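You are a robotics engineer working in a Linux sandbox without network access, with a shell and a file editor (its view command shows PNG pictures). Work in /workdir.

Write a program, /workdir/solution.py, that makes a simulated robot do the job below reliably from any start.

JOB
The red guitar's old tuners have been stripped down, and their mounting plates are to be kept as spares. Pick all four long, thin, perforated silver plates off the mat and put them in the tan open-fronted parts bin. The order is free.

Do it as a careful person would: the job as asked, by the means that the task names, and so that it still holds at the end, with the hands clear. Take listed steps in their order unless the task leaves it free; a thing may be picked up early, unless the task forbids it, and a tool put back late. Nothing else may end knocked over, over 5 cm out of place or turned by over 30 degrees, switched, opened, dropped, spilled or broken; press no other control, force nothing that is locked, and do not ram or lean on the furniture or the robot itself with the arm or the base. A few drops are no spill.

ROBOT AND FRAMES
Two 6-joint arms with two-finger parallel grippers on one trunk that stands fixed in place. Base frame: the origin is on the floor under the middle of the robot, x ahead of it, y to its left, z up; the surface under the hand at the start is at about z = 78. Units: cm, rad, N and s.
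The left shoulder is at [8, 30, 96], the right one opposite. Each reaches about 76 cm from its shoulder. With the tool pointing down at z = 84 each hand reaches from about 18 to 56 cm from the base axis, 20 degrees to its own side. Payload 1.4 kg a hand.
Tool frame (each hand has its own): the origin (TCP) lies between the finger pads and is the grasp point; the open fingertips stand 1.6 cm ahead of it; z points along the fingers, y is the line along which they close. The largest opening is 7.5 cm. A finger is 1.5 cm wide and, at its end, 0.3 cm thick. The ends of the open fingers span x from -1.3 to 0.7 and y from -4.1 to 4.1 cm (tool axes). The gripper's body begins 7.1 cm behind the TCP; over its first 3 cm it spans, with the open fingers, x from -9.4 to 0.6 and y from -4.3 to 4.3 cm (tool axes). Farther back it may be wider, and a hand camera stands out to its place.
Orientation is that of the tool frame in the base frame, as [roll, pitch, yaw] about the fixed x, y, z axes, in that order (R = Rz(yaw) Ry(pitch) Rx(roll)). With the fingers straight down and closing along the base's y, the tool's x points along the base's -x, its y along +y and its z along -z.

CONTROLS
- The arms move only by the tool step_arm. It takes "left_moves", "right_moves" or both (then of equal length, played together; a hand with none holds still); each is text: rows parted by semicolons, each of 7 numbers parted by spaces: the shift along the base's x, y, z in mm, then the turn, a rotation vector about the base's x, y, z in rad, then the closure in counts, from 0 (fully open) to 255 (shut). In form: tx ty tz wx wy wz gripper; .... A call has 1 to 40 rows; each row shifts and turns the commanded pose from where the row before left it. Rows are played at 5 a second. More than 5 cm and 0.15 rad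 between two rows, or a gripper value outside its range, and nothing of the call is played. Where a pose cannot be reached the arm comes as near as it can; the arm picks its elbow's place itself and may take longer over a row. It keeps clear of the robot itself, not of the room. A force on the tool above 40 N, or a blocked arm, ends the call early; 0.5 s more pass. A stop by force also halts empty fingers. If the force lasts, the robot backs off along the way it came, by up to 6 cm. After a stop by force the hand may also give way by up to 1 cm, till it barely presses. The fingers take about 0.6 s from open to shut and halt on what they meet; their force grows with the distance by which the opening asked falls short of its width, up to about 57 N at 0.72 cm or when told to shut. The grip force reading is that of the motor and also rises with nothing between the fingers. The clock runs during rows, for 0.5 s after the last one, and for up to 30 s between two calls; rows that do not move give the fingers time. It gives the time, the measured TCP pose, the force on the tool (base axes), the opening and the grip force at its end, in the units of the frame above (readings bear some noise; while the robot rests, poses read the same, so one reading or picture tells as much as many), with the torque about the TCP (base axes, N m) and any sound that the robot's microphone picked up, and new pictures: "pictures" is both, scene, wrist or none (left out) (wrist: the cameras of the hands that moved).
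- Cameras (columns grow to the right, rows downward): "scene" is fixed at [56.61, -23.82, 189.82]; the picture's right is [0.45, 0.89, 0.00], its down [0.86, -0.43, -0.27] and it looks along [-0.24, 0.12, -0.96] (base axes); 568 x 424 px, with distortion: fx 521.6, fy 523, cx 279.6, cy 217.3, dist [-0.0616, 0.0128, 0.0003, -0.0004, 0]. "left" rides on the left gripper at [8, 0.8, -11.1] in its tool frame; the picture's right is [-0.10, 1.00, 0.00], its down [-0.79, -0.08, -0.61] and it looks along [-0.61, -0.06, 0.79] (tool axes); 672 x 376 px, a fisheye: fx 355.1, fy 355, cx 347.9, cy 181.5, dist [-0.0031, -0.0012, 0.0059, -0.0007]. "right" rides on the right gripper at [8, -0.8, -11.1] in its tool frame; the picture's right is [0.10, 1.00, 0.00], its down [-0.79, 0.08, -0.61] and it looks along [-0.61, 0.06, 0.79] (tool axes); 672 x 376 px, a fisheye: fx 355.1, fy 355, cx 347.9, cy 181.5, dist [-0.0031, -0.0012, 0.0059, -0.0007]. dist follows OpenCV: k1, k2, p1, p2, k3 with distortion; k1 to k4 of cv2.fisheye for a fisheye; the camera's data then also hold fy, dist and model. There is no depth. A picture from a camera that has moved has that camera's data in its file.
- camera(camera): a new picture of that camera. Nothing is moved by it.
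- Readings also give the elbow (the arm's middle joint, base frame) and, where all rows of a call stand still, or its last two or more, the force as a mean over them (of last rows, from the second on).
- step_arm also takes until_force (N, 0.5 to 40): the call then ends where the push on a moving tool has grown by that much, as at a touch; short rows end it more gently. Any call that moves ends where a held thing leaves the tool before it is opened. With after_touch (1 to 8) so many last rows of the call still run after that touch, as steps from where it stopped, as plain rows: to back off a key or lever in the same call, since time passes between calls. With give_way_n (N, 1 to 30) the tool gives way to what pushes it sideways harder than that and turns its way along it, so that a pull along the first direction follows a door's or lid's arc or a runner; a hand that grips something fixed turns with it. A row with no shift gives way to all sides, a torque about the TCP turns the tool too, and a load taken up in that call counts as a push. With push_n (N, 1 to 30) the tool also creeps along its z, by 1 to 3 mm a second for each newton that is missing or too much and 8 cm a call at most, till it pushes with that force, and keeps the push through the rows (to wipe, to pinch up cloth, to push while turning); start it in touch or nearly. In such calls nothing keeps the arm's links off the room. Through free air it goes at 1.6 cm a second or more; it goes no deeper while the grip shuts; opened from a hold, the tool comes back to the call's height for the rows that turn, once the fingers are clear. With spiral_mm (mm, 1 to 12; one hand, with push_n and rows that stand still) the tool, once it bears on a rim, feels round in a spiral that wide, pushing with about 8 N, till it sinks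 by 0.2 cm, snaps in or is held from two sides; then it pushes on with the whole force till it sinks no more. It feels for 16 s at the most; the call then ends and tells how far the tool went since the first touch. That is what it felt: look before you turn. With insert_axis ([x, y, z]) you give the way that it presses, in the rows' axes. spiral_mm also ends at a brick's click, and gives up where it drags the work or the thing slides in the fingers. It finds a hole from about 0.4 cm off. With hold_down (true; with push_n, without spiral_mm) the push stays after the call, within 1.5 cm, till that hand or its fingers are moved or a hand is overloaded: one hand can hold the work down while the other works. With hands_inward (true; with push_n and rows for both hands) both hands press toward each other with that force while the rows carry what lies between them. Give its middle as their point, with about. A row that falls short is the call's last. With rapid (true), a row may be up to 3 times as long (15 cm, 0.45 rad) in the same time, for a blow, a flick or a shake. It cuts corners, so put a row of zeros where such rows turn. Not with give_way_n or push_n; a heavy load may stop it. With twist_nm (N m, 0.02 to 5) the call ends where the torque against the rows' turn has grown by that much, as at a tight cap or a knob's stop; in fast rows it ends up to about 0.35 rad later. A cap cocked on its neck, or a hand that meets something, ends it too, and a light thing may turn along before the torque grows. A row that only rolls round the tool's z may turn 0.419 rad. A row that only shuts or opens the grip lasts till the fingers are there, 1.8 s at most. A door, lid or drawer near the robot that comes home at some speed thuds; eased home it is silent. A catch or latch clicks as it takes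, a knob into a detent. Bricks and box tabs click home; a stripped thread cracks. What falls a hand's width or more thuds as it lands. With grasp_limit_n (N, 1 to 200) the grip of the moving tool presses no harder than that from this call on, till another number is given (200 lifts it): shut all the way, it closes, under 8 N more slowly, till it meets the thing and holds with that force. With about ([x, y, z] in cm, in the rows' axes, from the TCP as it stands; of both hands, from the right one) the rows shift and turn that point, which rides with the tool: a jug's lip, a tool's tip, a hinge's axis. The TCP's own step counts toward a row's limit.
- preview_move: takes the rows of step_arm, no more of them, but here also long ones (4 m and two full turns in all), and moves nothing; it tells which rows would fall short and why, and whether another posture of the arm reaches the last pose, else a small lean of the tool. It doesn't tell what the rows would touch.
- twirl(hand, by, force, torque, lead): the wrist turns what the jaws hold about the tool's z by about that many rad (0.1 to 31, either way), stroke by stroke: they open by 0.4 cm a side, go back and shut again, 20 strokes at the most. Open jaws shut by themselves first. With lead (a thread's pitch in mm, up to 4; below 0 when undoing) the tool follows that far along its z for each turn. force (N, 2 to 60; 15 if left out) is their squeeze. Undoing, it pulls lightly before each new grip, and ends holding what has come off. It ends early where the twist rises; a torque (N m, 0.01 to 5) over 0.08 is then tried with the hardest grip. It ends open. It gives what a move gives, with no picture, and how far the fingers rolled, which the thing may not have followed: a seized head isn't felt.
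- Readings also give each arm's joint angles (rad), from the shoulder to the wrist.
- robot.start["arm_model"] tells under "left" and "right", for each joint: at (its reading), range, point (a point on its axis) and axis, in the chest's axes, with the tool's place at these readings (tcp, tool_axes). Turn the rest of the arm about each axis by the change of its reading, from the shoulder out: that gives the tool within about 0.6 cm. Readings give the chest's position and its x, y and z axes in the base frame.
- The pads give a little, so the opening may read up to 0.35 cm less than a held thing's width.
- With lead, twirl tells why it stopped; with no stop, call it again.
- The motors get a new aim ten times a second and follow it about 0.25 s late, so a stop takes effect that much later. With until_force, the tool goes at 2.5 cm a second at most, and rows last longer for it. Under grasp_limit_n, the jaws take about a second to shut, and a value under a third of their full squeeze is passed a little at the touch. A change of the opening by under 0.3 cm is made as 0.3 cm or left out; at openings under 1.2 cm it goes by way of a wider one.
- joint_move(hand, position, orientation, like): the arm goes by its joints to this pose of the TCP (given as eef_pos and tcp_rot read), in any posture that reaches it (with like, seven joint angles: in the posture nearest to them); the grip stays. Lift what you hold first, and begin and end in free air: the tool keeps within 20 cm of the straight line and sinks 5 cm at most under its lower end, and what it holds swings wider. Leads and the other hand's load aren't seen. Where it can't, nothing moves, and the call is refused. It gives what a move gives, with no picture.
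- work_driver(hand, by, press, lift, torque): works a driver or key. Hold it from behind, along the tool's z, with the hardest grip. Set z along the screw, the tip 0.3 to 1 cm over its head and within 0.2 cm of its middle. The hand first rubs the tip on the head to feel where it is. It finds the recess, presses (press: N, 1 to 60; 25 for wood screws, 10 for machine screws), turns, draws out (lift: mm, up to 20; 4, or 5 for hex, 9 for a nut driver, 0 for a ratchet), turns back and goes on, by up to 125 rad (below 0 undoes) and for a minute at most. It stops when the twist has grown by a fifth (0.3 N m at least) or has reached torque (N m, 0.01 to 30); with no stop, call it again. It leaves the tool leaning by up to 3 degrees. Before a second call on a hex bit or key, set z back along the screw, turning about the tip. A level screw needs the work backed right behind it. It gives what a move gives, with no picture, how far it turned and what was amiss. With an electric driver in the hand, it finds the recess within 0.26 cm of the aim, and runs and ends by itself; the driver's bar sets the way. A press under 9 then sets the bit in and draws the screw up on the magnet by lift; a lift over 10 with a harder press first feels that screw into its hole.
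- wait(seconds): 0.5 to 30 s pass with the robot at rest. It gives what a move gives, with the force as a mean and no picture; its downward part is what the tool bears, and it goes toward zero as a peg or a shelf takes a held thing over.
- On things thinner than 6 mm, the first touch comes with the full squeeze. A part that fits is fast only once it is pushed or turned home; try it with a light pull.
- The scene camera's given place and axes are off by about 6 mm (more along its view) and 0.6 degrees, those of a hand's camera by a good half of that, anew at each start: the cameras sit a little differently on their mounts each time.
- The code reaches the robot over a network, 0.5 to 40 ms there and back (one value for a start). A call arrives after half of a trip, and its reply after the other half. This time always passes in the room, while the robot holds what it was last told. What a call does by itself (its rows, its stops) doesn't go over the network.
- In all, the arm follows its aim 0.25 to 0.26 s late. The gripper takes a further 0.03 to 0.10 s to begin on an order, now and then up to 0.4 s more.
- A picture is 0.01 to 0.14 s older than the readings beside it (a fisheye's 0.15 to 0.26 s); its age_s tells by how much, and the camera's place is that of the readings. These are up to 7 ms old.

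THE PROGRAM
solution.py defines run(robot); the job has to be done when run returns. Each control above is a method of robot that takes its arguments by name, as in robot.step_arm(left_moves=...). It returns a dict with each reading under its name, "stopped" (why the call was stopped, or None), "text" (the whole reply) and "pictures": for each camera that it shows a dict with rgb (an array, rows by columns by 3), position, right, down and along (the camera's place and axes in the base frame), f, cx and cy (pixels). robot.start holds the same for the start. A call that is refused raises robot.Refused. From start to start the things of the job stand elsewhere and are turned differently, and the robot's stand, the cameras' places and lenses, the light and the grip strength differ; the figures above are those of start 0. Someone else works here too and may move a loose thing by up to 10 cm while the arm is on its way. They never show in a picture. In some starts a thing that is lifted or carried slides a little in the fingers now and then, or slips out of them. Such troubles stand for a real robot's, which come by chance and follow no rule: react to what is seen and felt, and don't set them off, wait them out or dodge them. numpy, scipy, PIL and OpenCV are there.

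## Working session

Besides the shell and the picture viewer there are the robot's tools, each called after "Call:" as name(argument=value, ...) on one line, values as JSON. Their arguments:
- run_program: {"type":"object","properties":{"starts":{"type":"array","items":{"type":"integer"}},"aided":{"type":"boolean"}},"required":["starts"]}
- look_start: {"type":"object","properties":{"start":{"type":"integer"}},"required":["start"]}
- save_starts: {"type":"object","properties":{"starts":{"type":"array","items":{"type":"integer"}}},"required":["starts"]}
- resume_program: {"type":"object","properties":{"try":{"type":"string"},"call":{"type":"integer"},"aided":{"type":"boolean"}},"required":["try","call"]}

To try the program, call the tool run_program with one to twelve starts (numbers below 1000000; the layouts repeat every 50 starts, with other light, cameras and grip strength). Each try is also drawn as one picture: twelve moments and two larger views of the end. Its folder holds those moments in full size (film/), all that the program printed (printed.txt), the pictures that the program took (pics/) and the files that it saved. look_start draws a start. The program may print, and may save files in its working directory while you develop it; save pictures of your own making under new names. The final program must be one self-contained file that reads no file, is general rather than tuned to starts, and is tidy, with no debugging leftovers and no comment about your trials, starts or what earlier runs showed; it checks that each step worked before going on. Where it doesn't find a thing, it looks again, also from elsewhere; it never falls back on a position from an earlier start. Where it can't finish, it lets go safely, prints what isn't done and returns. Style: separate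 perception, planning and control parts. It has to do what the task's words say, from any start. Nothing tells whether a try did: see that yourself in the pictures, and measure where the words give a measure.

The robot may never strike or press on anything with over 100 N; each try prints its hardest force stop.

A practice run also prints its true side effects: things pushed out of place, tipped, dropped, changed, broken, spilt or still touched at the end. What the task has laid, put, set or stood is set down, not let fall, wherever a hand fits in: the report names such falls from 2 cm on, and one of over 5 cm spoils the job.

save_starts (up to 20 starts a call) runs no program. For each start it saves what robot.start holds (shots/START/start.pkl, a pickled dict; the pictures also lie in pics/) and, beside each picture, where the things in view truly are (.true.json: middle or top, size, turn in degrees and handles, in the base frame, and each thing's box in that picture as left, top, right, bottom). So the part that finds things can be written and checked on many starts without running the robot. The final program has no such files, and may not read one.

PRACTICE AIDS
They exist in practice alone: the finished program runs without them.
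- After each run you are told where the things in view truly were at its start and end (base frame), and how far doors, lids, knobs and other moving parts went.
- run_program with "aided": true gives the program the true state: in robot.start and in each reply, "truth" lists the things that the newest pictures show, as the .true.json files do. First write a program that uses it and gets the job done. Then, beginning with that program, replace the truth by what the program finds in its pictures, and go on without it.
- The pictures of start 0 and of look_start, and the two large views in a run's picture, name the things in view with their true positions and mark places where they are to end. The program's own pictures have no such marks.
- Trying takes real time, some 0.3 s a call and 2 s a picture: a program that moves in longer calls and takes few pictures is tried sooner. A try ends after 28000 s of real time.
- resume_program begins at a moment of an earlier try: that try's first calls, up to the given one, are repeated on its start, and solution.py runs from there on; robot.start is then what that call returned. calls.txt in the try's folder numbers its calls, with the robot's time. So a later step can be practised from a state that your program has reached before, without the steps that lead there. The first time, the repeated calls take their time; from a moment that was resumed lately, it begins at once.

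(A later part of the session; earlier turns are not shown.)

```bash
cd /workdir; sed -n 1040,1420p solution.py
```

```text
def way_up(arm, bench, down, points):
    """Tool poses from just over a pose on the mat up to travel height, or None."""
    path = plan_climb(arm, bench, shift(z=NEAR_HEIGHT) @ down, points)
    return None if path is None else arm.true_pose(path)


def choose_touch(arms, bench, plates, downs, opening, prices, onward_cost):
    """The cheapest of these options that has a clear way down. prices is arms by options."""
    plates, found = np.broadcast_to(plates, downs.shape), {}

    def extra_cost(index):
        arm, option = arms[index // len(downs)], index % len(downs)
        total = prices.flat[index] + onward_cost(arm, option)
        if total >= min((touch.cost for touch in found.values()), default=np.inf):
            return np.inf
        load = np.linalg.inv(downs[option]) if opening else None
        way = way_up(arm, bench, plates[option] @ downs[option], hand_points(opening, load))
        if way is None:
            return np.inf
        found[index] = Touch(arm.side, plates[option], opening, downs[option],
                             np.linalg.inv(plates[option]) @ way, total)
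        return total - prices.flat[index]

    index, _ = cheapest(prices.ravel(), extra_cost, 400)
    return (None, None) if index is None else (found[index], index % len(downs))


def repeat_costs(arm, poses, failures):
    """A cost for resembling poses at which this arm has come away empty."""
    costs = np.zeros(len(poses))
    for side, pose in failures:
        apart = np.linalg.norm(poses[:, :3] - pose[:3], axis=1) @ (1.5, 1.5, 1.5, 0.3)
        costs += 2.5 * np.exp(-apart ** 2 / 2) * (side == arm.side)
    return costs


def plan_pinch(arms, bench, plate, others, failures=()):
    """The best way to pinch this plate with its onward way in mind, or None."""
    along, pitch, roll, end = grid(ALONGS, PITCHES, np.radians((-4, 0, 4)), (0, np.pi))
    grips = grip_pose(along, pitch, roll, end)
    manner = 0.3 * (along / 3.6) ** 2 + 0.8 * ((pitch - 0.15) / 0.5) ** 4 + 7 * np.abs(roll)
    prices = np.array([manner + standing_costs(arm, bench, plate @ grips, PINCH_OPENING, others)
                       + repeat_costs(arm, plate @ grips, failures) for arm in arms])
    touch, _ = choose_touch(
        arms, bench, plate, grips, PINCH_OPENING, prices,
        lambda arm, k: min(laying_cost(arm, bench, along[k], pitch[k]), RESTAGE_COST))
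    return touch


def lying_costs(bench, plates, others):
    """What speaks against leaving a plate at each of these places; inf rules it out."""
    spine = apply(plates, np.c_[np.linspace(-5.5, 5.5, 6), np.zeros((6, 2))])
    bare = on_map(bench.bare_room, spine).min(-1)
    gap = box_distances(apply(np.linalg.inv(bench.bin), spine), BIN_FROM_OUTSIDE).min(-1)
    for other in others:
        apart = box_distances(apply(np.linalg.inv(other), spine), PLATE_SOLID)
        gap = np.minimum(gap, apart.min(-1))
    costs = 6 * shortfall(bare, 3.0) + 4 * shortfall(gap, 5.0)
    return np.where(gap > 1.5, costs, np.inf)


def pushed(contact, direction, length):
    """Where a plate ends, in its own frame, that a fingertip pushes straight at one point."""
    gyration, yaw = PLATE_HALF[0] ** 2 / 3, 0.0
    for _ in range(10):
        x, y, _ = turn("z", yaw)[:3, :3] @ contact
        yaw += length / 10 * (x * direction[1] - y * direction[0]) / (gyration + x * x + y * y)
    return shift(*(contact + length * direction)) @ turn("z", yaw) @ shift(*-contact)


def plan_rake(arms, bench, plate, others, failures=()):
    """The best way to slide this plate with shut fingertips, to where it can be pinched."""
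    strokes = [(np.array([along, -way * PLATE_HALF[1], 0]), np.array([0, way, 0]), length)
               for along in (-3.6, 0, 3.6) for way in (1, -1) for length in (3.5, 6.0)]
    strokes += [(np.array([-way * PLATE_HALF[0], 0, 0]), np.array([way, 0, 0]), length)
                for way in (1, -1) for length in (4.0, 8.0)]
    results = plate @ np.array([pushed(*stroke) for stroke in strokes])
    result_costs, pinch_costs = lying_costs(bench, results, others), {}

    def onward_cost(_, option):
        k = which[option]
        if k not in pinch_costs:
            pinch = plan_pinch(arms, bench, results[k], others)
            pinch_costs[k] = pinch.cost if pinch else 20 + 2 * reach_of(arms, results[k])
        return pinch_costs[k]

    which, heading, pitch, roll = grid(
        np.flatnonzero(result_costs < np.inf), np.arange(16) * np.pi / 8,
        np.radians((-26, -14, 0, 14, 28, 40)), np.radians((-22, -12, 0, 12, 22)))
    which = which.astype(int)
    if not len(which):
        return None
    contact, direction, length = (np.array(values)[which] for values in zip(*strokes))
    stances = turn("z", heading) @ fingertips_at(pitch, roll)
    tips = apply(stances, hand_points(0.0)[hand_points(0.0)[:, 2] > 0.5])
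    ahead = np.where(tips[..., 2] < 0.6, (tips * direction[:, None]).sum(-1), 0).max(1)
    back = (RAKE_GAP + ahead)[:, None] * direction
    downs = shift(*(contact - back - (0, 0, PLATE_HALF[2])).T) @ stances
    slides = (length + RAKE_GAP + 0.25)[:, None] * direction
    manner = (3.0 + result_costs[which] + 0.08 * length + 0.15 * np.abs(contact[:, 0])
              + (pitch / 0.6) ** 2 + (roll / 0.4) ** 2)
    prices = np.array([
        manner + repeat_costs(arm, plate @ downs, failures) + np.maximum(*(
            standing_costs(arm, bench, plate @ poses, 0.0, others, 1.5)
            for poses in (downs, shift(*slides.T) @ downs))) for arm in arms])
    touch, option = choose_touch(arms, bench, plate, downs, 0.0, prices, onward_cost)
    return touch and replace(touch, slide=slides[option])


def reach_of(arms, plate):
    """How far the plate lies from the nearer shoulder, as a share of an arm's length."""
    return min(np.linalg.norm(plate[:3, 3] - arm.base) for arm in arms) / 76


def plan_next(arms, bench, failures):
    """The easiest next thing to do with any plate on the mat, or None."""
    def best(planner):
        touches = [planner(arms, bench, plate, bench.plates[:k] + bench.plates[k + 1:], failures)
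                   for k, plate in enumerate(bench.plates)]
        return min(filter(None, touches), key=lambda touch: touch.cost, default=None)

    pinch = best(plan_pinch)
    rake = best(plan_rake) if pinch is None or pinch.cost > 6.5 else None
    return min(filter(None, (pinch, rake)), key=lambda touch: touch.cost, default=None)


def plan_staging(arms, arm, bench, load):
    """Where to set the held plate down on the mat, so that it can be taken better, or None."""
    x, y, yaw = grid(np.arange(26, 62, 3), np.arange(-45, 46, 3), np.arange(24) * np.pi / 12)
    places = flat_pose(x, y, PLATE_Z, yaw)
    grip = np.linalg.inv(load)
    prices = 2 * lying_costs(bench, places, bench.plates)
    prices += 0.04 * np.linalg.norm(places[:, :3, 3] - bench.bin[:3, 3], axis=1)
    usable = (prices < 4.0) & (arm.slack_at(places @ grip) >= LEAST_SLACK)
    places, prices = places[usable], prices[usable]

    next_grips = sorted(((laying_cost(other, bench, along, pitch), k, along, pitch)
                         for k, other in enumerate(arms) for along in ALONGS for pitch in PITCHES))
    outlook = np.full(len(places), 2 * RESTAGE_COST)
    for cost, k, along, pitch in next_grips[:8]:
        for end in (0, np.pi):
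            poses = places @ grip_pose(along, pitch, 0, end)
            outlook = np.minimum(outlook, cost + 4 * shortfall(arms[k].slack_at(poses), 0.22))
    prices = prices + 4 * shortfall(arm.slack_at(places @ grip), 0.22) + outlook
    chosen = np.argsort(prices)[:300]
    places, outlook, prices = places[chosen], outlook[chosen], prices[chosen]
    prices += standing_costs(arm, bench, places @ grip, RELEASE_OPENING, bench.plates)

    def onward_cost(_, option):
        pinch = plan_pinch(arms, bench, places[option], bench.plates)
        return max((pinch.cost if pinch else 25.0) - outlook[option] - 1.5, 0.0)

    touch, _ = choose_touch([arm], bench, places, np.broadcast_to(grip, places.shape),
                            RELEASE_OPENING, prices[None], onward_cost)
    return touch


# ---- Looking with a hand's camera -------------------------------------------

def in_sight(poses, points):
    """For each tool pose, which points its camera has in view beside the fingers."""
    x, y, z = np.moveaxis(apply(np.linalg.inv(poses), points) - CAMERA_IN_TOOL, -1, 0)
    ahead, aside = np.arctan2(-x, z), np.abs(np.arctan2(y, np.hypot(x, z)))
    return (ahead > 0.25) & (ahead < np.minimum(0.42 + 0.7 * aside, 0.9)) & (aside < 0.65)


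def plan_look(arm, bench, subjects):
    """The posture, above all things, from which the camera sees most of these sets of points."""
    x, y, z, heading, pitch = grid(np.arange(24, 66, 5), np.arange(-50, 51, 6), TRAVEL_Z + np.array(
        (3, 8)), np.arange(-6, 7) * np.pi / 8, (-0.2, 0.05, 0.3, 0.55))
    poses = flat_pose(x, y, z, heading) @ fingertips_at(pitch, 0.0)
    poses = poses[arm.slack_at(poses) > 0.15]
    sights = [in_sight(poses, points) for points in subjects]

    def worth(index):
        eye = apply(poses[index], CAMERA_IN_TOOL[None])[0]
        total = 0.0
        for points, sight in zip(subjects, sights):
            seen = sight[index] & ((points[:, 2] > MAT_Z + 1) | ~meets_bin(bench.bin, eye, points))
            total += np.sqrt(seen @ np.clip(30 / np.linalg.norm(points - eye, axis=1), 0, 1) ** 2
                             / len(points))
        return total

    promising = np.argsort(-sum(np.sqrt(sight.mean(1)) for sight in sights))[:400]
    joints = arm.joints_for(poses[promising])
    strain = 0.15 * np.abs(joints[:, 5]) + 0.2 * np.abs(joints[:, 4] - np.pi / 2)
    return joints[np.argmax([worth(index) for index in promising] - strain)]


def landmarks(bench):
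    """Points on the bin's rim and on each plate."""
    rim = apply(bench.bin, BIN_EDGES[0][BIN_EDGES[0][:, 2] > BIN_LIP][::4])
    return [rim, rim] + [apply(plate, PLATE_EDGES[0][::12]) for plate in bench.plates]


def search_areas(bench):
    """Patches of the mat around the bin; those that the scene camera sees worst come first."""
    areas, misses = [], []
    for distance in (5.0, 17.0):
        for angle in np.arange(8) * np.pi / 4:
            rim = (BIN_TOP[:2] + distance) * (np.cos(angle), np.sin(angle))
            middle = apply(bench.bin, np.array([[*rim, 0.2]]))
            points = middle + grid((-4, -2, 0, 2, 4), (-4, -2, 0, 2, 4), [0]).T
            points = points[(np.abs(apply(np.linalg.inv(bench.bin), points)) > BIN_TOP).any(1)]
            unseen = (meets_bin(bench.bin, bench.view.camera[:3, 3], points)
                      | (sample(bench.view.open, bench.view.project(points)) < 0.9))
            if 18 < middle[0, 0] < 75:
                areas.append(points)
                misses.append(unseen.mean() - 0.01 * distance)
    return [areas[k] for k in np.argsort(misses)[::-1]]


# =============================================================================
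# Control
# =============================================================================

JOINT_FRICTION = np.array([0.003, 0.011, 0.009, 0.006, 0.006, 0.005])   # how far each joint trails
JOINT_SAG = np.array([0.0, 0.002, -0.007, 0.002, 0.0, 0.0])
# Postures are joint readings, the same for both arms.
PARKED = np.array([-1.4, 0.1, 1.7, 0.85, np.pi / 2, 0.0])       # swung outward, clear of the bench
ASIDE = np.array([-0.3, 0.25, 1.6, 0.95, np.pi / 2, 0.0])       # out of view, but over the mat
LOOKOUTS = np.array([(-0.6, -0.1, 0.9, 1.4, 0.8, -1.7),         # high up, looking across the mat
                     (-1.0, -0.2, 1.4, 1.4, 0.8, -1.6)])
FAST, CAREFUL, SLOW = (3.0, 0.12), (1.2, 0.06), (0.5, 0.03)     # cm and rad a row
LONGEST_ROW = (4.5, 0.14)
ROWS_PER_CALL = 40
HELD_WIDTHS = (1.4, 2.1)
MOST_ROUNDS = 30


class Setback(Exception):
    """A step didn't work, so the hand withdraws and the bench is looked at anew."""


class Hand:
    """Moves one arm and its fingers, and keeps track of where they truly are."""

    def __init__(self, robot, side):
        self.robot, self.side = robot, side
        self.arm, self.camera = Kinematics(robot.start, side), HandCamera()
        self.read(robot.start)
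        self.command = self.last_look = self.joints
        self.asked_opening = self.opening
        self.load = None            # the held plate's pose in the tool frame
        self.located = False        # whether a look has shown how the arm's readings err
        self.setbacks = 0           # in a row

    def read(self, reply):
        self.joints = np.delete(reply[f"{self.side}_joint angles"], 2)
        self.opening = reply[f"{self.side}_gripper_width"]
        picture = reply["pictures"].get(self.side)
        if picture and not self.holds_plate():
            self.camera.learn(picture, self.arm.forward(self.joints), self.opening)

    @property
    def pose(self):
        return self.arm.true_pose(self.joints)

    @property
    def points(self):
        return hand_points(self.opening, self.load)

    @property
    def height(self):
        """How far the lowest point of the hand or its load is over the mat."""
        return lowest_z(self.pose, self.points) - MAT_Z

    @property
    def lead(self):
        """How far the command is ahead of the joints, of what friction can hold back."""
        limit = 1.6 * JOINT_FRICTION
        return np.clip(self.command - self.joints - JOINT_SAG, -limit, limit)

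    def holds_plate(self):
        return HELD_WIDTHS[0] < self.opening < HELD_WIDTHS[1]

    # ---- Moving -------------------------------------------------------------

    def rows_for(self, commands):
        """The text of the rows that lead from the present command through these."""
        closure = round(255 * (1 - min(self.asked_opening / FULL_OPENING, 1)))
        poses = self.arm.forward(np.vstack([self.command, commands]))
        steps = [step_between(*pair) * (10, 10, 10, 1, 1, 1) for pair in zip(poses, poses[1:])]
        return "; ".join(" ".join(f"{value:.5f}" for value in step) + f" {closure}"
                         for step in steps)

    def play(self, commands, **options):
        """Plays a row for each of these joint commands, or more where one would be too long."""
        path = np.vstack([self.command, np.clip(commands, self.arm.low, self.arm.high - 0.005)])
        counts = self.row_counts(path, LONGEST_ROW).astype(int) + 1
        commands = np.vstack([np.linspace(first, last, count + 1)[1:]
                              for first, last, count in zip(path, path[1:], counts)])
        for start in range(0, len(commands), ROWS_PER_CALL):
            part = commands[start:start + ROWS_PER_CALL]
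            reply = self.robot.step_arm(**{f"{self.side}_moves": self.rows_for(part)}, **options)
            self.read(reply)
            trouble = reply["stopped"]
            if not trouble and np.abs(part[-1] - self.joints).max() > 0.12:
                trouble = "the arm fell short of its aim"
            self.command = self.joints if trouble else part[-1]
            if self.load is not None and not self.holds_plate():
                self.load, trouble = None, "the plate has left the fingers"
            if trouble:
                raise Setback(trouble)
        return reply

    def row_counts(self, path, pace):
        """How many rows, at this pace, each step of a joint path is worth."""
        poses = self.arm.forward(path)
        return np.array([max(np.divide(gap_between(*pair), pace))
                         for pair in zip(poses, poses[1:])])

    def follow(self, path, pace):
        """Goes through these joint readings, aiming ahead by as much as friction holds back."""
        path = densify(np.vstack([self.joints, path]), 8)
        progress = np.r_[0, np.cumsum(self.row_counts(path, pace) + 1e-6)]
        stops = np.linspace(0, progress[-1], int(progress[-1]) + 2)
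        path = np.stack([np.interp(stops, progress, q) for q in path.T], 1)
        lead, commands = self.lead, []
        for joints, move in zip(path[1:], np.diff(path, axis=0)):
            lead = np.clip(lead + 3 * move, np.minimum(lead, -JOINT_FRICTION),
                           np.maximum(lead, JOINT_FRICTION))
            commands.append(joints + JOINT_SAG + lead)
        self.play(commands)

    def go(self, poses, pace):
        self.follow(self.arm.joints_for(np.reshape(poses, (-1, 4, 4))), pace)

    def rebase(self):
        """In free air the command must lie near the readings, whatever rows have fallen short."""
        self.command = self.joints + JOINT_SAG + self.lead

    def cross_to(self, joints):
        """Goes to a posture through the free air above the bin."""
        self.rebase()
        if np.abs(joints - self.joints).max() > 0.03:
            self.follow(plan_crossing(self.arm, self.joints, joints, self.points), FAST)

    def aim_further(self, pose):
        """Adds what the tool lacks of this pose to the command, to get past friction."""
        self.play([self.command + self.arm.joints_for(pose) - self.joints])

    def settle(self, pose):
        """Brings the tool to this pose as nearly as friction lets it."""
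        tips = shift(*FINGERTIP)
        for count in range(6):
            distance, angle = gap_between(self.pose @ tips, pose @ tips)
            if distance < 0.22 and angle < 0.025:
                return
            if count < 2:
                self.go(pose, SLOW)
            else:
                self.aim_further(pose)
        if gap_between(self.pose @ tips, pose @ tips)[0] > 0.8:
            raise Setback("the fingertips don't come to their place")

    def press_down(self, expected_drop):
        """Lowers the tool until it bears lightly on something, about this far below."""
        start = self.pose
        self.go([shift(z=-share * expected_drop) @ start for share in (0.5, 1.0)], SLOW)
        for _ in range(7):
            before = self.pose
            self.aim_further(shift(z=-0.4) @ before)
            is_low = start[2, 3] - before[2, 3] > expected_drop - 0.7
            if is_low and before[2, 3] - self.pose[2, 3] < 0.17:
                return
        if start[2, 3] - self.pose[2, 3] > expected_drop + 1.5:
            raise Setback("nothing was felt under the hand")

    def sweep(self, slide):
        """Slides the fingertips over the mat; eases off if they stick, and presses if they rise."""
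        start, length = self.pose, np.linalg.norm(slide)
        done, depth = 0.0, 0.4
        for _ in range(int(length) + 2):
            aim = min(done + 2.0, length + 1.2)
            self.go(shift(z=-depth) @ shift(*slide * aim / length) @ start, SLOW)
            moved = apply(self.pose - start, FINGERTIP[None])[0]
            done = moved @ slide / length
            if done > length - 0.2:
                return
```

```bash
cd /workdir; sed -n 1420,1691p solution.py
```

```text
                return
            depth += max(moved[2] - 0.2, 0.0) - 0.4 * max(aim - done - 0.6, 0.0)

    def set_opening(self, opening):
        self.asked_opening = opening
        self.play([self.command] * 3)

    # ---- Looking ------------------------------------------------------------

    def take_views(self):
        """Holds still in free air, and gives this hand's view and the scene camera's."""
        pictures = self.play([self.command] * 2, pictures="both")["pictures"]
        self.rebase()
        tool = self.arm.forward(self.joints)
        return (self.camera.view(pictures[self.side], tool, self.opening, self.load),
                View(pictures["scene"]))

    def look(self, bench):
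        """Makes sure that the bin is in its place, corrects the arm's error, and gives the fit."""
        view, scene = self.take_views()
        if bin_has_moved(bench, scene):
            raise Setback("the bin has been moved")
        travel = np.clip(np.abs(self.joints - self.last_look).max(), 0.15, 1.0)
        self.arm.covariance = self.arm.covariance + travel * np.diag(self.arm.ERROR_DRIFT ** 2)
        self.last_look = self.joints
        overlay = locate_hand(view, self.arm, self.joints, bench)
        if overlay.convincing():
            self.arm.error = self.arm.error + overlay.change
            self.arm.covariance = overlay.covariance
            view.camera, self.located = overlay.camera, True
        return overlay


class Job:
    """Takes the plates one by one, with both hands parked and a new survey between the steps."""

    def __init__(self, robot):
        self.robot = robot
        self.hands = {side: Hand(robot, side) for side in ("left", "right")}
        self.arms = [hand.arm for hand in self.hands.values()]
        self.bench = None
        self.sightings = []         # where a hand's camera saw what may be the bin
        self.laid = 0
        self.failures = []          # (side, tool pose) of touches that got no plate into the bin
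        self.way_out = None         # the tool poses by which the working hand came down

    # ---- The job as a whole -------------------------------------------------

    def run(self):
        """Does the job. Gives None, or the reason why it isn't finished."""
        for hand in self.hands.values():
            self.attempt(self.rise, hand)
        for hand in self.hands.values():
            if self.survey_thoroughly():
                self.attempt(self.calibrate, hand)
        for round_number in itertools.count():
            if not self.survey_thoroughly():
                return "the bin can't be found"
            if not self.bench.plates and self.laid >= PLATE_COUNT:
                return None
            if round_number == MOST_ROUNDS:
                return "too many attempts have failed"
            touch = plan_next(self.arms, self.bench, self.failures)
            if touch is None and self.laid + len(self.bench.plates) < PLATE_COUNT:
                self.search()
                touch = plan_next(self.arms, self.bench, self.failures)
            if touch is None:
                return "no hand gets at the rest" if self.bench.plates else "no more are found"
            self.work_on(touch)

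    def work_on(self, touch):
        hand, laid_before = self.hands[touch.side], self.laid
        worked = self.attempt(self.fetch if touch.slide is None else self.rake, hand, touch)
        if self.laid == laid_before:
            self.failures.append((touch.side, touch.plate @ touch.down))
        hand.setbacks = 0 if worked else hand.setbacks + 1
        if hand.setbacks >= 3 and self.survey():
            self.attempt(self.calibrate, hand)

    def attempt(self, step, hand, *arguments):
        """Runs a step, then parks the hand, whatever came of it. Tells whether the step worked."""
        try:
            step(hand, *arguments)
            return True
        except (Setback, self.robot.Refused) as setback:
            print(f"{hand.side} hand: {setback}")
            return False
        finally:
            self.withdraw(hand)

    def withdraw(self, hand):
        """Lets go of any plate on the mat or in the bin, climbs out and parks."""
        for _ in range(4):
            try:
                if hand.load is not None:
                    self.set_down_anyhow(hand)
                self.climb_out(hand)
                hand.cross_to(PARKED)
                return
            except (Setback, self.robot.Refused) as setback:
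                print(f"{hand.side} hand, withdrawing: {setback}")

    def rise(self, hand):
        hand.asked_opening = PINCH_OPENING
        hand.go(shift(z=max(TRAVEL_Z - MAT_Z + 1.5 - hand.height, 0.0)) @ hand.pose, FAST)

    # ---- Looking ------------------------------------------------------------

    def survey(self):
        """Renews the bench from a scene picture, and tells whether that showed the bin."""
        view = View(self.robot.camera(camera="scene")["pictures"]["scene"])
        bench = survey(view, self.bench, self.sightings)
        self.bench, self.sightings = bench or self.bench, []
        return bench is not None

    def survey_thoroughly(self):
        """Like survey(), but the hands' cameras help to find the bin where it doesn't show."""
        for posture, hand in itertools.product(LOOKOUTS, self.hands.values()):
            if self.survey():
                return True
            self.attempt(self.look_for_bin, hand, posture)
        return self.survey()

    def look_for_bin(self, hand, posture):
        hand.cross_to(posture)
        self.sightings = list(tan_patches(hand.take_views()[0]))

    def calibrate(self, hand):
        """Finds out afresh how this arm's readings err, from a good view of the bench."""
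        hand.arm.forget_error()
        hand.located, hand.setbacks = False, 0
        subjects = landmarks(self.bench)
        for choice in (subjects, subjects[:1] + subjects[2::2], subjects[:1] + subjects[3::2]):
            hand.cross_to(plan_look(hand.arm, self.bench, choice))
            if hand.look(self.bench).convincing():
                return
        raise Setback("its camera doesn't show the bench as expected")

    def search(self):
        """Looks around the bin with the hands' cameras until one finds a plate."""
        known = len(self.bench.plates)
        for area in search_areas(self.bench):
            side = "left" if area[:, 1].mean() > 0 else "right"
            self.attempt(self.inspect, self.hands[side], area)
            if len(self.bench.plates) > known:
                return

    def inspect(self, hand, area):
        hand.cross_to(plan_look(hand.arm, self.bench, [area] * 4 + landmarks(self.bench)[:1]))
        for plate in find_plates(hand.look(self.bench).view, self.bench.bin):
            if all(gap_between(plate, other)[0] > 2.0 for other in self.bench.plates):
                self.bench.plates.append(plate)

    def track_plate(self, hand, index):
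        """Takes a look, and updates the plate that the hand is going for. Gives its pose."""
        overlay = hand.look(self.bench)
        outline = overlay.outlines[1 + index]
        if outline.in_view >= 25 and outline.support < 0.45:
            raise Setback("the plate isn't where it was")
        if overlay.convincing():
            self.bench.plates[index] = outline.found
        elif overlay.in_view() >= 40 or not hand.located:
            raise Setback("the bench doesn't look as it did")
        return self.bench.plates[index]

    # ---- Steps --------------------------------------------------------------

    def go_down(self, hand, touch):
        """Brings the fingertips onto the mat at the plate, following it by the hand's camera."""
        index = next(k for k, plate in enumerate(self.bench.plates)
                     if np.allclose(plate, touch.plate))
        hand.asked_opening = touch.opening
        hand.cross_to(hand.arm.joints_for(touch.plate @ touch.way[-1]))
        heights = touch.way[:, 2, 3] - touch.way[0, 2, 3]
        hover = max(1, np.argmin(np.abs(heights - 4.5)))
        for stretch in (slice(hover, None), slice(hover)):
            self.way_out = self.track_plate(hand, index) @ touch.way
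            hand.go(self.way_out[stretch][::-1], CAREFUL)
        self.way_out = self.track_plate(hand, index) @ touch.way
        hand.settle(self.way_out[0])
        hand.press_down(hand.height)
        return self.bench.plates.pop(index)

    def climb_out(self, hand):
        """Goes back up to travel height by the way that the hand came down."""
        if self.way_out is not None:
            above = self.way_out[self.way_out[:, 2, 3] > hand.pose[2, 3] + 0.3]
            if len(above):
                hand.go(above, CAREFUL)
            self.way_out = None

    def rake(self, hand, touch):
        """Slides a plate along the mat with shut fingertips."""
        slide = self.go_down(hand, touch)[:3, :3] @ touch.slide
        try:
            hand.sweep(slide)
        finally:
            way = way_up(hand.arm, self.bench, shift(*-0.05 * slide) @ hand.pose, hand.points)
            self.way_out = self.way_out if way is None else way

    def fetch(self, hand, touch):
        """Pinches a plate, and lays it in the bin or, if this grip won't do, nearer to hand."""
        plate = self.go_down(hand, touch)
        hand.set_opening(0.0)
        if not hand.holds_plate():
            hand.set_opening(PINCH_OPENING)
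            raise Setback("the fingers closed without the plate")
        hand.load = pinched_load(plate, hand.pose)
        self.climb_out(hand)
        laying = choose_laying(hand.arm, self.bench, hand.load, self.laid)
        cost = laying.cost if laying else np.inf
        staging = cost > RESTAGE_COST + 1.0 and plan_staging(self.arms, hand.arm, self.bench,
                                                             hand.load)
        if staging and staging.cost < cost + 2.0:
            self.stage(hand, staging)
        elif laying:
            self.lay(hand, laying)
        else:
            raise Setback("there is no way into the bin with this grip")

    def carry_to(self, hand, way):
        """Carries the plate to the top of a way down, and takes a look there."""
        hand.cross_to(hand.arm.joints_for(way[-1]))
        hand.look(self.bench)
        self.way_out = way

    def lay(self, hand, laying):
        """Lays the held plate on the bin's floor, or on the plates that lie there."""
        way = self.bench.bin @ laying.way
        self.carry_to(hand, way)
        heights = lowest_z(way, hand.points) - MAT_Z - BIN_FLOOR
        hand.go([*way[heights > 2.6][::-1], shift(z=2.0) @ way[0]], CAREFUL)
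        stack = 2 * PLATE_HALF[2] * min(self.laid // len(LANES), 1)
        self.laid += 1              # from here on, the plate ends in the bin even if it slips
        self.put_down(hand, hand.height - BIN_FLOOR - stack)

    def stage(self, hand, touch):
        """Sets the held plate down at a chosen place on the mat."""
        self.carry_to(hand, touch.plate @ touch.way)
        hand.go(self.way_out[::-1], CAREFUL)
        self.put_down(hand, hand.height)

    def put_down(self, hand, drop):
        hand.press_down(drop)
        load, hand.load = hand.load, None
        hand.set_opening(RELEASE_OPENING)
        if hand.holds_plate():
            hand.load = load
            raise Setback("the fingers haven't let go")
        hand.go(shift(z=1.2) @ hand.pose, SLOW)

    def set_down_anyhow(self, hand):
        """Sets a held plate down after a setback: right there if it is low, else on free mat."""
        if hand.height > 2.5:
            self.climb_out(hand)
            hand.cross_to(ASIDE)
            self.survey()
            staging = plan_staging(self.arms, hand.arm, self.bench, hand.load)
            if staging:
                self.stage(hand, staging)
                return
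            self.way_out = hand.pose[None]
        self.put_down(hand, hand.height)


def run(robot):
    job = Job(robot)
    trouble = job.run()
    if trouble:
        print(f"Not done: {job.laid} of {PLATE_COUNT} plates were laid in the bin, and {trouble}.")
    else:
        print("All four plates were laid in the bin, and none is left on the mat.")
```

```bash
cd /workdir; cp solution.py dev/final_30of30.py; ls dev; cat dev/build.sh; cat dev/hooks*.py 2>/dev/null | head -150
```

```text
a.jpg
a.png
b.png
brief.sh
build.sh
dims.py
exp1.py
exp2.py
exp3.py
exp4.py
exp5.py
final_30of30.py
fing.pkl
fit.py
h_fall.py
h_hidden.py
h_lookouts.py
hooks.py
lib.py
m0.png
m1.png
model.py
mont.py
p1.py
p1_old.py
p2.py
p2_old.py
p3.py
p3_old.py
p4.py
p4_old.py
rakes.py
shape.py
t_bin.py
t_binscore.py
t_body.py
t_body2.py
t_calib.py
t_calib2.py
t_calib3.py
t_calib4.py
t_dims.py
t_fing.py
t_fing2.py
t_fing3.py
t_flip.py
t_hand.py
t_held.py
t_lay.py
t_lay2.py
t_look.py
t_lookout.py
t_lookout2.py
t_map.py
t_neutral.py
t_opt.py
t_plan.py
t_scene.py
t_scene2.py
x_body.py
#!/bin/sh
# dev/build.sh [dev|final] [extra files]
cd /workdir; m=$1; shift
cat dev/p1.py dev/p2.py dev/p3.py dev/p4.py > solution.py
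[ "$m" = final ] || cat dev/hooks.py "$@" >> solution.py
python3 -c "import ast;ast.parse(open('/workdir/solution.py').read())"


# ---- dev hooks --------------------------------------------------------------
import pickle as _pickle, time as _time
def yaw_of(pose): return np.arctan2(pose[..., 1, 0], pose[..., 0, 0])
np.set_printoptions(precision=2, suppress=True, linewidth=220)
_log = open("log.txt", "w"); _looks = []; _state = {"t": 0, "truth": None, "calls": 0}
def _say(*a): print("%5.1f #%d" % (_state["t"], _state["calls"]), *a, file=_log, flush=True)
_print = print
def _wrap(cls, name, after=None, before=None):
    inner = getattr(cls, name)
    def outer(self, *a, **k):
        if before: before(self, *a, **k)
        r = inner(self, *a, **k)
        if after: after(self, r, *a, **k)
        return r
    setattr(cls, name, outer)
def _read(self, r, reply):
    _state["t"] = reply["t"]; _state["reply"] = reply
    if reply.get("stopped"): _say("STOP", reply["text"][:300].replace("\n", " / "), reply["stopped"])
    elif "short" in reply["text"] or "reach" in reply["text"]: _say("TEXT", [l for l in reply["text"].split("\n") if "short" in l or "reach" in l])
_wrap(Hand, "read", _read)
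def _look(self, r, bench, *a):
    ov, taken = r, _state["reply"]["pictures"]
    d = step_between(self.arm.true_pose(self.joints, self.arm.error - ov.change * ov.convincing()), self.arm.true_pose(self.joints, self.arm.error + ov.change * (not ov.convincing())))
    _say("look%d" % len(_looks), self.side[0], "h%.1f" % self.height, "OK" if ov.convincing() else "BAD", "d", d[:3], "%.1f" % np.degrees(np.linalg.norm(d[3:])), "surp %.1f" % np.linalg.norm(ov.state), "mount", self.camera.SHIFTS[np.argmax(self.camera.scores)],
         *["%s%d:%.2f" % ("B" if t.is_bin else "", t.in_view, t.support) for t in ov.outlines if t.in_view])
    im = ov.view.lens["rgb"][:, :, ::-1].copy()
    for t in ov.outlines:
        for u in t.edges(ov.view, ov.camera, t.found, ov.bin_pose)[1]: cv2.circle(im, tuple(int(round(x)) for x in u), 1, (0, 0, 255), -1)
    cv2.imwrite("look%02d.jpg" % len(_looks), im)
    _looks.append(dict(side=self.side, pictures=taken, joints=self.joints, opening=self.opening, load=self.load, error=self.arm.error.copy(), cov=self.arm.covariance.copy(), change=ov.change, ok=ov.convincing(),
                       bin=bench.bin, plates=[t.pose for t in ov.outlines[1:]], truth=_state["reply"].get("truth")))
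_wrap(Hand, "look", _look)
def _rebase(self):
    off = self.command - self.joints - JOINT_SAG - self.lead
    if np.abs(off).max() > 0.006: _say("rebase", off * 100)
_wrap(Hand, "rebase", None, _rebase)
_moved = bin_has_moved
def bin_has_moved(bench, view):
    before, now = (seen.from_above(seen.tan - np.median(seen.tan), MAT_Z + BIN_LIP) for seen in (bench.view, view))
    near = np.linalg.norm(map_points(MAT_Z) - bench.bin[:3, 3], axis=-1) < 28
    area = ((now > TAN_LEVEL + 0.08) & (cv2.dilate(filled(before > TAN_LEVEL, 3), disc(2)) == 0) & near).sum() * MAP_CELL ** 2
    if area > 0.3: _say("FRESH %.1f" % area)
    return _moved(bench, view)
def _tip(h): return apply(h.pose, FINGERTIP[None])[0]
_wrap(Hand, "settle", lambda s, r, pose: _say("settled", _tip(s) - apply(pose, FINGERTIP[None])[0], "%.1f" % np.degrees(gap_between(s.pose, pose)[1])))
_wrap(Hand, "press_down", lambda s, r, d: _say("pressed h%.2f" % s.height, "over %.2f" % (s.pose[2, 3] - s.arm.true_pose(s.command - JOINT_SAG)[2, 3]), "slid", (_tip(s) - _state["tip"])[:2], "F", _state["reply"][s.side + "_ft_force"]),
      lambda s, d: _state.update(tip=_tip(s)))
_wrap(Hand, "set_opening", lambda s, r, o: _say("opening", o, s.opening))
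def _survey(self, r):
    _say("survey", r and self.bench.bin[:2, 3], r and "%.0f" % np.degrees(yaw_of(self.bench.bin)), r and [(*p[:2, 3].round(1).tolist(), round(np.degrees(yaw_of(p)))) for p in self.bench.plates], "laid", self.laid)
_wrap(Job, "survey", _survey)
def _touch(self, hand, t):
    d = t.down; tip = apply(d, FINGERTIP[None])[0]
    _say("TOUCH", t.side, "rake %s" % t.slide[:2] if t.slide is not None else "", "plate", t.plate[:2, 3], "cost %.1f" % t.cost, "at", tip[:2] * np.sign(d[1, 1]), "pitch %.0f roll %.0f" % (np.degrees(np.arctan2(-d[2, 0], -d[2, 2])), np.degrees(d[2, 1])),
         "room %.1f slack %.2f" % (room_around(self.bench, t.plate @ t.way, hand_points(t.opening)).min(), hand.arm.slack_at(t.plate @ d)))
_wrap(Job, "go_down", None, _touch); _wrap(Job, "stage", None, lambda s, h, t: (_say("STAGE"), _touch(s, h, t)))
_wrap(Job, "lay", None, lambda s, h, l: _say("LAY cost %.1f room %.1f" % (l.cost, room_around(s.bench, s.bench.bin @ l.way, hand_points(RELEASE_OPENING)).min()), "at", (l.way[0] @ h.load)[:3, 3]))
def print(*a, **k):
    if "file" not in k: _say("PRINT", *a)
    _print(*a, **k)
_run = run
def run(robot):
    t0 = _time.process_time()
    class Counted:
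        start, Refused = robot.start, robot.Refused
        def __getattr__(self, name):
            def call(**k):
                _state["calls"] += 1
                return getattr(robot, name)(**k)
            return call
    try: _run(Counted())
    finally:
        _pickle.dump(_looks, open("looks.pkl", "wb")); _say("cpu %.0f" % (_time.process_time() - t0))
_trace = open("trace.txt", "w")
def _played(self, r, *a, **k):
    c = apply(self.arm.true_pose(self.command - JOINT_SAG), FINGERTIP[None])[0]
    _print("%5.1f #%d" % (_state["t"], _state["calls"]), self.side[0], "tip", _tip(self), "cmd-tip", c - _tip(self), "dq", (self.command - self.joints) * 100, "q", self.joints, "F", _state["reply"][self.side + "_ft_force"], file=_trace, flush=True)
_wrap(Hand, "play", _played)
```

```bash
cd /workdir; dev/build.sh dev; wc -l solution.py
```

```text
1771 solution.py
```

Call:
run_program(starts=[45,47], aided=true)

```text
start 45: the program ran to its end; ended at 246 s after 109 calls; force stops 0; side effects: none; picture: runs/030_start45/film.png
truly, at the start (base frame, cm): tuner plate middle [59.4, -19.5, 78.2], turned 2.0 degrees; parts bin middle [51.0, 1.0, 84.2], turned 89.0 degrees; tuner plate middle [42.9, -15.8, 78.2], turned 35.0 degrees; tuner plate middle [56.5, 20.4, 78.2], turned -52.0 degrees; tuner plate middle [44.5, 22.7, 78.2], turned 165.0 degrees; stock tuner middle [43.1, 5.2, 79.5], turned -9.0 degrees; stock tuner middle [47.3, 5.2, 79.5], turned -27.0 degrees; stock tuner key middle [44.4, 3.2, 79.6], turned to 0.0 degrees (shut 0.0, open 360.0); stock tuner key middle [43.9, -2.4, 79.6], turned to 0.0 degrees (shut 0.0, open 360.0); stock tuner key middle [47.4, -2.6, 79.6], turned to 0.0 degrees (shut 0.0, open 360.0);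 stock tuner key middle [47.9, 2.9, 79.6], turned to 0.0 degrees (shut 0.0, open 360.0); stock tuner middle [43.0, -0.2, 79.5], turned -18.0 degrees; stock tuner middle [47.2, -0.3, 79.5], turned -36.0 degrees; steel parts dish middle [76.0, 32.0, 80.1], turned -90.0 degrees; red guitar low E-string tuning key middle [79.3, -41.4, 85.0], turned to 0.0 degrees (shut 0.0, open 360.0); red guitar A-string tuning key middle [81.5, -38.3, 84.5], turned to 0.0 degrees (shut 0.0, open 360.0)
truly, at the end (base frame, cm): tuner plate middle [55.9, -0.3, 79.0], turned 13.0 degrees; parts bin middle [51.0, 1.0, 84.2], turned 89.0 degrees; tuner plate middle [56.2, 2.8, 78.6], turned 6.0 degrees; tuner plate middle [56.0, -1.4, 78.6], turned 17.0 degrees; tuner plate middle [56.1, -1.7, 79.0], turned -171.0 degrees; red guitar's saddle middle [44.7, -94.8, 88.3], turned -128.0 degrees
truly, parts that move: stock tuner key turns from 0 (shut) to 360 (open) degrees: 0 at the start, 0 to 0 on the way, 0 at the end; stock tuner key turns from 0 (shut) to 360 (open) degrees: 0 at the start, 0 to 0 on the way, 0 at the end; stock tuner key turns from 0 (shut) to 360 (open) degrees: 0 at the start, 0 to 0 on the way, 0 at the end; stock tuner key turns from 0 (shut) to 360 (open) degrees: 0 at the start, 0 to 0 on the way, 0 at the end; red guitar low E-string tuning key turns from 0 (shut) to 360 (open) degrees: 0 at the start, 0 to 0 on the way, 0 at the end; red guitar A-string tuning key turns from 0 (shut) to 360 (open) degrees: 0 at the start, 0 to 0 on the way, 0 at the end; low E tuner turns from -1 (shut) to 1 (open) degrees: -0 at the start, -0 to -0 on the way, -0 at the end; low E string post turns from 0 (shut) to 360 (open) degrees: -0 at the start, -0 to -0 on the way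, -0 at the end
All four plates were laid in the bin, and none is left on the mat.

start 47: the program ran to its end; ended at 231 s after 101 calls; force stops 0; side effects: none; picture: runs/030_start47/film.png
truly, at the start (base frame, cm): tuner plate middle [60.8, -12.2, 78.2], turned 24.0 degrees; parts bin middle [53.0, 2.0, 84.2], turned -90.0 degrees; tuner plate middle [42.4, -11.6, 78.2], turned -174.0 degrees; tuner plate middle [47.2, 29.3, 78.2], turned -148.0 degrees; tuner plate middle [45.4, 20.3, 78.2], turned -175.0 degrees; stock tuner key middle [56.5, 5.7, 79.6], turned to 0.0 degrees (shut 0.0, open 360.0); stock tuner middle [56.7, 3.4, 79.5], turned 145.0 degrees; steel parts dish middle [71.0, 32.0, 80.1], turned -90.0 degrees; stock tuner key middle [60.0, 5.6, 79.6], turned to 0.0 degrees (shut 0.0, open 360.0); stock tuner middle [56.8, -2.1, 79.5], turned 154.0 degrees; stock tuner middle [60.9, 3.4, 79.5], turned 163.0 degrees; stock tuner key middle [56.1, 0.2, 79.6], turned to 0.0 degrees (shut 0.0, open 360.0); stock tuner middle [61.0, -2.0, 79.5], turned 172.0 degrees; red guitar low E-string tuning key middle [74.3, -41.4, 85.0], turned to 0.0 degrees (shut 0.0, open 360.0); stock tuner key middle [59.7, -0.1, 79.6], turned to 0.0 degrees (shut 0.0, open 360.0); red guitar A-string tuning key middle [76.5, -38.3, 84.5], turned to 0.0 degrees (shut 0.0, open 360.0)
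truly, at the end (base frame, cm): tuner plate middle [49.4, 1.3, 79.0], turned -1.0 degrees; parts bin middle [53.0, 2.0, 84.2], turned -90.0 degrees; tuner plate middle [49.0, 3.5, 78.9], turned -178.0 degrees; tuner plate middle [49.3, 0.4, 78.6], turned -178.0 degrees; tuner plate middle [49.2, 3.0, 78.6], turned 179.0 degrees; red guitar's saddle middle [39.7, -94.8, 88.3], turned -128.0 degrees; red cutaway guitar middle [59.2, -69.4, 83.3], turned -128.0 degrees
truly, parts that move: stock tuner key turns from 0 (shut) to 360 (open) degrees: 0 at the start, 0 to 0 on the way, 0 at the end; stock tuner key turns from 0 (shut) to 360 (open) degrees: 0 at the start, 0 to 0 on the way, 0 at the end; stock tuner key turns from 0 (shut) to 360 (open) degrees: 0 at the start, 0 to 0 on the way, 0 at the end; red guitar low E-string tuning key turns from 0 (shut) to 360 (open) degrees: 0 at the start, 0 to 0 on the way, 0 at the end; stock tuner key turns from 0 (shut) to 360 (open) degrees: 0 at the start, 0 to 0 on the way, 0 at the end; red guitar A-string tuning key turns from 0 (shut) to 360 (open) degrees: 0 at the start, 0 to 0 on the way, 0 at the end; low E tuner turns from -1 (shut) to 1 (open) degrees: -0 at the start, -0 to -0 on the way, -0 at the end; red guitar D-string tuning key turns from 0 (shut) to 360 (open) degrees: 0 at the start, 0 to 0 on the way, 0 at the end
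All four plates were laid in the bin, and none is left on the mat.
```

```bash
cd /workdir; cp dev/final_30of30.py solution.py; md5sum solution.py; for s in 45 47; do echo == $s; grep -E "TOUCH|settled|pressed|opening|PRINT|STOP|survey|LAY" runs/030_start$s/log.txt | cut -c1-200; done
```

```text
fb8598f1c8932e27706eca68b1229673  solution.py
== 45
 10.3 #5 survey [51.44  1.36] -1 [(43.2, -15.4, 35), (56.9, 21.0, 128), (44.9, 23.3, 165), (59.7, -19.1, 1)] laid 0
 27.3 #9 survey [51.44  1.35] -1 [(43.2, -15.4, 35), (57.0, 21.0, 128), (44.9, 23.3, 165), (59.7, -19.1, 2)] laid 0
 46.0 #13 survey [51.44  1.36] -1 [(43.2, -15.4, 35), (56.9, 21.0, 128), (44.9, 23.3, 165), (59.7, -19.1, 2)] laid 0
 46.0 #13 TOUCH left  plate [56.95 20.97] cost 1.9 at [ 4.23 -0.  ] pitch 33 roll 0 room 3.2 slack 0.30
 70.0 #22 settled [0.02 0.02 0.09] 0.1
 71.8 #24 pressed h-0.28 over 0.94 slid [0.1  0.02] F [-2.3, 1.5, 4.5]
 73.1 #25 opening 0.0 1.71
 76.2 #26 LAY cost 1.3 room 1.5 at [ 4.16 -1.1   0.97]
 85.8 #32 pressed h0.11 over 1.65 slid [-0.19  0.15] F [0.7, 0.6, 4.0]
 87.3 #33 opening 2.8 2.81
 98.1 #37 survey [51.44  1.36] -1 [(43.2, -15.4, 35), (44.9, 23.3, 165), (59.7, -19.1, 1)] laid 1
 98.1 #37 TOUCH left  plate [44.86 23.3 ] cost 2.0 at [ 2.48 -0.  ] pitch 25 roll 0 room 8.1 slack 0.42
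119.6 #45 settled [ 0.03  0.01 -0.15] 0.1
121.4 #47 pressed h-0.18 over 0.83 slid [-0.09 -0.03] F [0.0, 0.5, 6.5]
122.8 #48 opening 0.0 1.71
125.9 #49 LAY cost 2.4 room 1.1 at [ 4.24 -0.32  1.1 ]
134.7 #54 pressed h0.37 over 1.30 slid [ 0.18 -0.13] F [6.7, -3.8, 4.4]
136.8 #55 opening 2.8 2.81
147.6 #59 survey [51.44  1.36] -1 [(43.2, -15.4, 35), (59.7, -19.1, 2)] laid 2
147.6 #59 TOUCH right  plate [ 59.75 -19.12] cost 2.8 at [4.23 0.  ] pitch 33 roll 0 room 8.2 slack 0.21
170.4 #71 settled [0.08 0.06 0.27] 0.4
173.2 #74 pressed h-0.19 over 1.48 slid [ 0.11 -0.03] F [-0.2, -0.2, 5.0]
174.5 #75 opening 0.0 1.71
177.6 #76 LAY cost 2.4 room 1.4 at [ 4.1  -0.03  1.18]
187.5 #83 pressed h0.33 over 2.00 slid [0.1  0.02] F [-0.6, 0.4, 3.4]
189.2 #84 opening 2.8 2.81
200.4 #88 survey [51.44  1.36] -1 [(43.2, -15.4, 35)] laid 3
200.4 #88 TOUCH right  plate [ 43.16 -15.39] cost 3.3 at [2.43 0.  ] pitch 33 roll 0 room 2.1 slack 0.39
217.1 #94 settled [-0.15  0.14 -0.01] 0.2
220.1 #97 pressed h-0.25 over 1.14 slid [0.16 0.01] F [-0.1, -0.7, 6.4]
221.5 #98 opening 0.0 1.71
224.6 #99 LAY cost 2.3 room 1.0 at [4.29 1.73 0.92]
233.3 #104 pressed h0.94 over 1.49 slid [0.21 0.21] F [-0.1, -0.1, 1.2]
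234.7 #105 opening 2.8 2.81
246.2 #109 survey [51.45  1.36] -1 [] laid 4
246.2 #109 PRINT All four plates were laid in the bin, and none is left on the mat.
== 47
 10.4 #5 survey [52.52  1.38] -180 [(44.9, 19.5, 5), (46.6, 28.4, 32), (42.0, -12.2, 7), (60.4, -12.7, 24)] laid 0
 28.5 #9 survey [52.52  1.38] -180 [(44.9, 19.5, 5), (46.6, 28.4, 32), (42.0, -12.2, 6), (60.4, -12.7, 24)] laid 0
 46.0 #13 survey [52.52  1.37] -180 [(44.9, 19.5, 5), (46.6, 28.4, 32), (42.0, -12.2, 7), (60.4, -12.7, 24)] laid 0
 46.0 #13 TOUCH left  plate [44.88 19.45] cost 0.8 at [0.69 0.  ] pitch 16 roll 0 room 6.1 slack 0.50
 64.3 #19 settled [-0.01 -0.14 -0.  ] 0.3
 67.0 #21 pressed h-0.11 over 0.94 slid [ 0.05 -0.  ] F [1.7, -1.0, 2.8]
 68.4 #22 opening 0.0 1.72
 71.5 #23 LAY cost 0.8 room 2.0 at [ 4.28 -0.88  0.81]
 80.0 #28 pressed h0.58 over 1.46 slid [ 0.12 -0.08] F [-0.8, 0.2, 4.6]
 81.4 #29 opening 2.8 2.81
 92.4 #33 survey [52.52  1.37] -180 [(46.6, 28.4, 32), (42.0, -12.2, 7), (60.4, -12.7, 24)] laid 1
 92.4 #33 TOUCH left  plate [46.62 28.37] cost 0.8 at [0.69 0.  ] pitch 16 roll 0 room 11.7 slack 0.47
112.9 #42 settled [ 0.   -0.06 -0.01] 0.2
114.8 #44 pressed h-0.22 over 0.94 slid [-0.04  0.04] F [-1.3, -0.3, 4.9]
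116.1 #45 opening 0.0 1.72
119.2 #46 LAY cost 0.8 room 2.0 at [4.28 1.   0.8 ]
128.3 #51 pressed h0.56 over 1.43 slid [ 0.14 -0.25] F [7.3, -5.2, 3.8]
129.6 #52 opening 2.8 2.81
140.4 #56 survey [52.52  1.37] -180 [(42.0, -12.2, 7), (60.4, -12.7, 24)] laid 2
140.4 #56 TOUCH right  plate [ 42.05 -12.2 ] cost 2.3 at [-1.12 -0.02] pitch 25 roll 4 room 1.9 slack 0.40
158.1 #63 settled [-0.08 -0.02 -0.01] 0.2
159.9 #65 pressed h-0.07 over 0.95 slid [0.01 0.06] F [-0.4, -0.9, 3.5]
161.2 #66 opening 0.0 1.72
164.5 #67 LAY cost 0.8 room 2.0 at [ 4.27 -1.01  0.83]
172.2 #72 pressed h1.00 over 1.41 slid [ 0.12 -0.05] F [-1.8, -0.5, 3.8]
173.9 #73 opening 2.8 2.81
184.9 #77 survey [52.52  1.37] -180 [(60.4, -12.7, 24)] laid 3
184.9 #77 TOUCH right  plate [ 60.38 -12.69] cost 2.3 at [-1.17 -0.03] pitch 33 roll 4 room 2.2 slack 0.29
203.9 #86 settled [-0.05 -0.05 -0.02] 0.1
206.5 #89 pressed h-0.11 over 1.51 slid [0.02 0.13] F [2.0, -0.3, 4.6]
207.8 #90 opening 0.0 1.72
210.9 #91 LAY cost 1.1 room 1.5 at [4.19 0.98 1.05]
218.9 #96 pressed h1.05 over 1.52 slid [0.21 0.02] F [-4.5, -4.8, 4.5]
220.7 #97 opening 2.8 2.81
231.5 #101 survey [52.52  1.38] -180 [] laid 4
231.5 #101 PRINT All four plates were laid in the bin, and none is left on the mat.
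```

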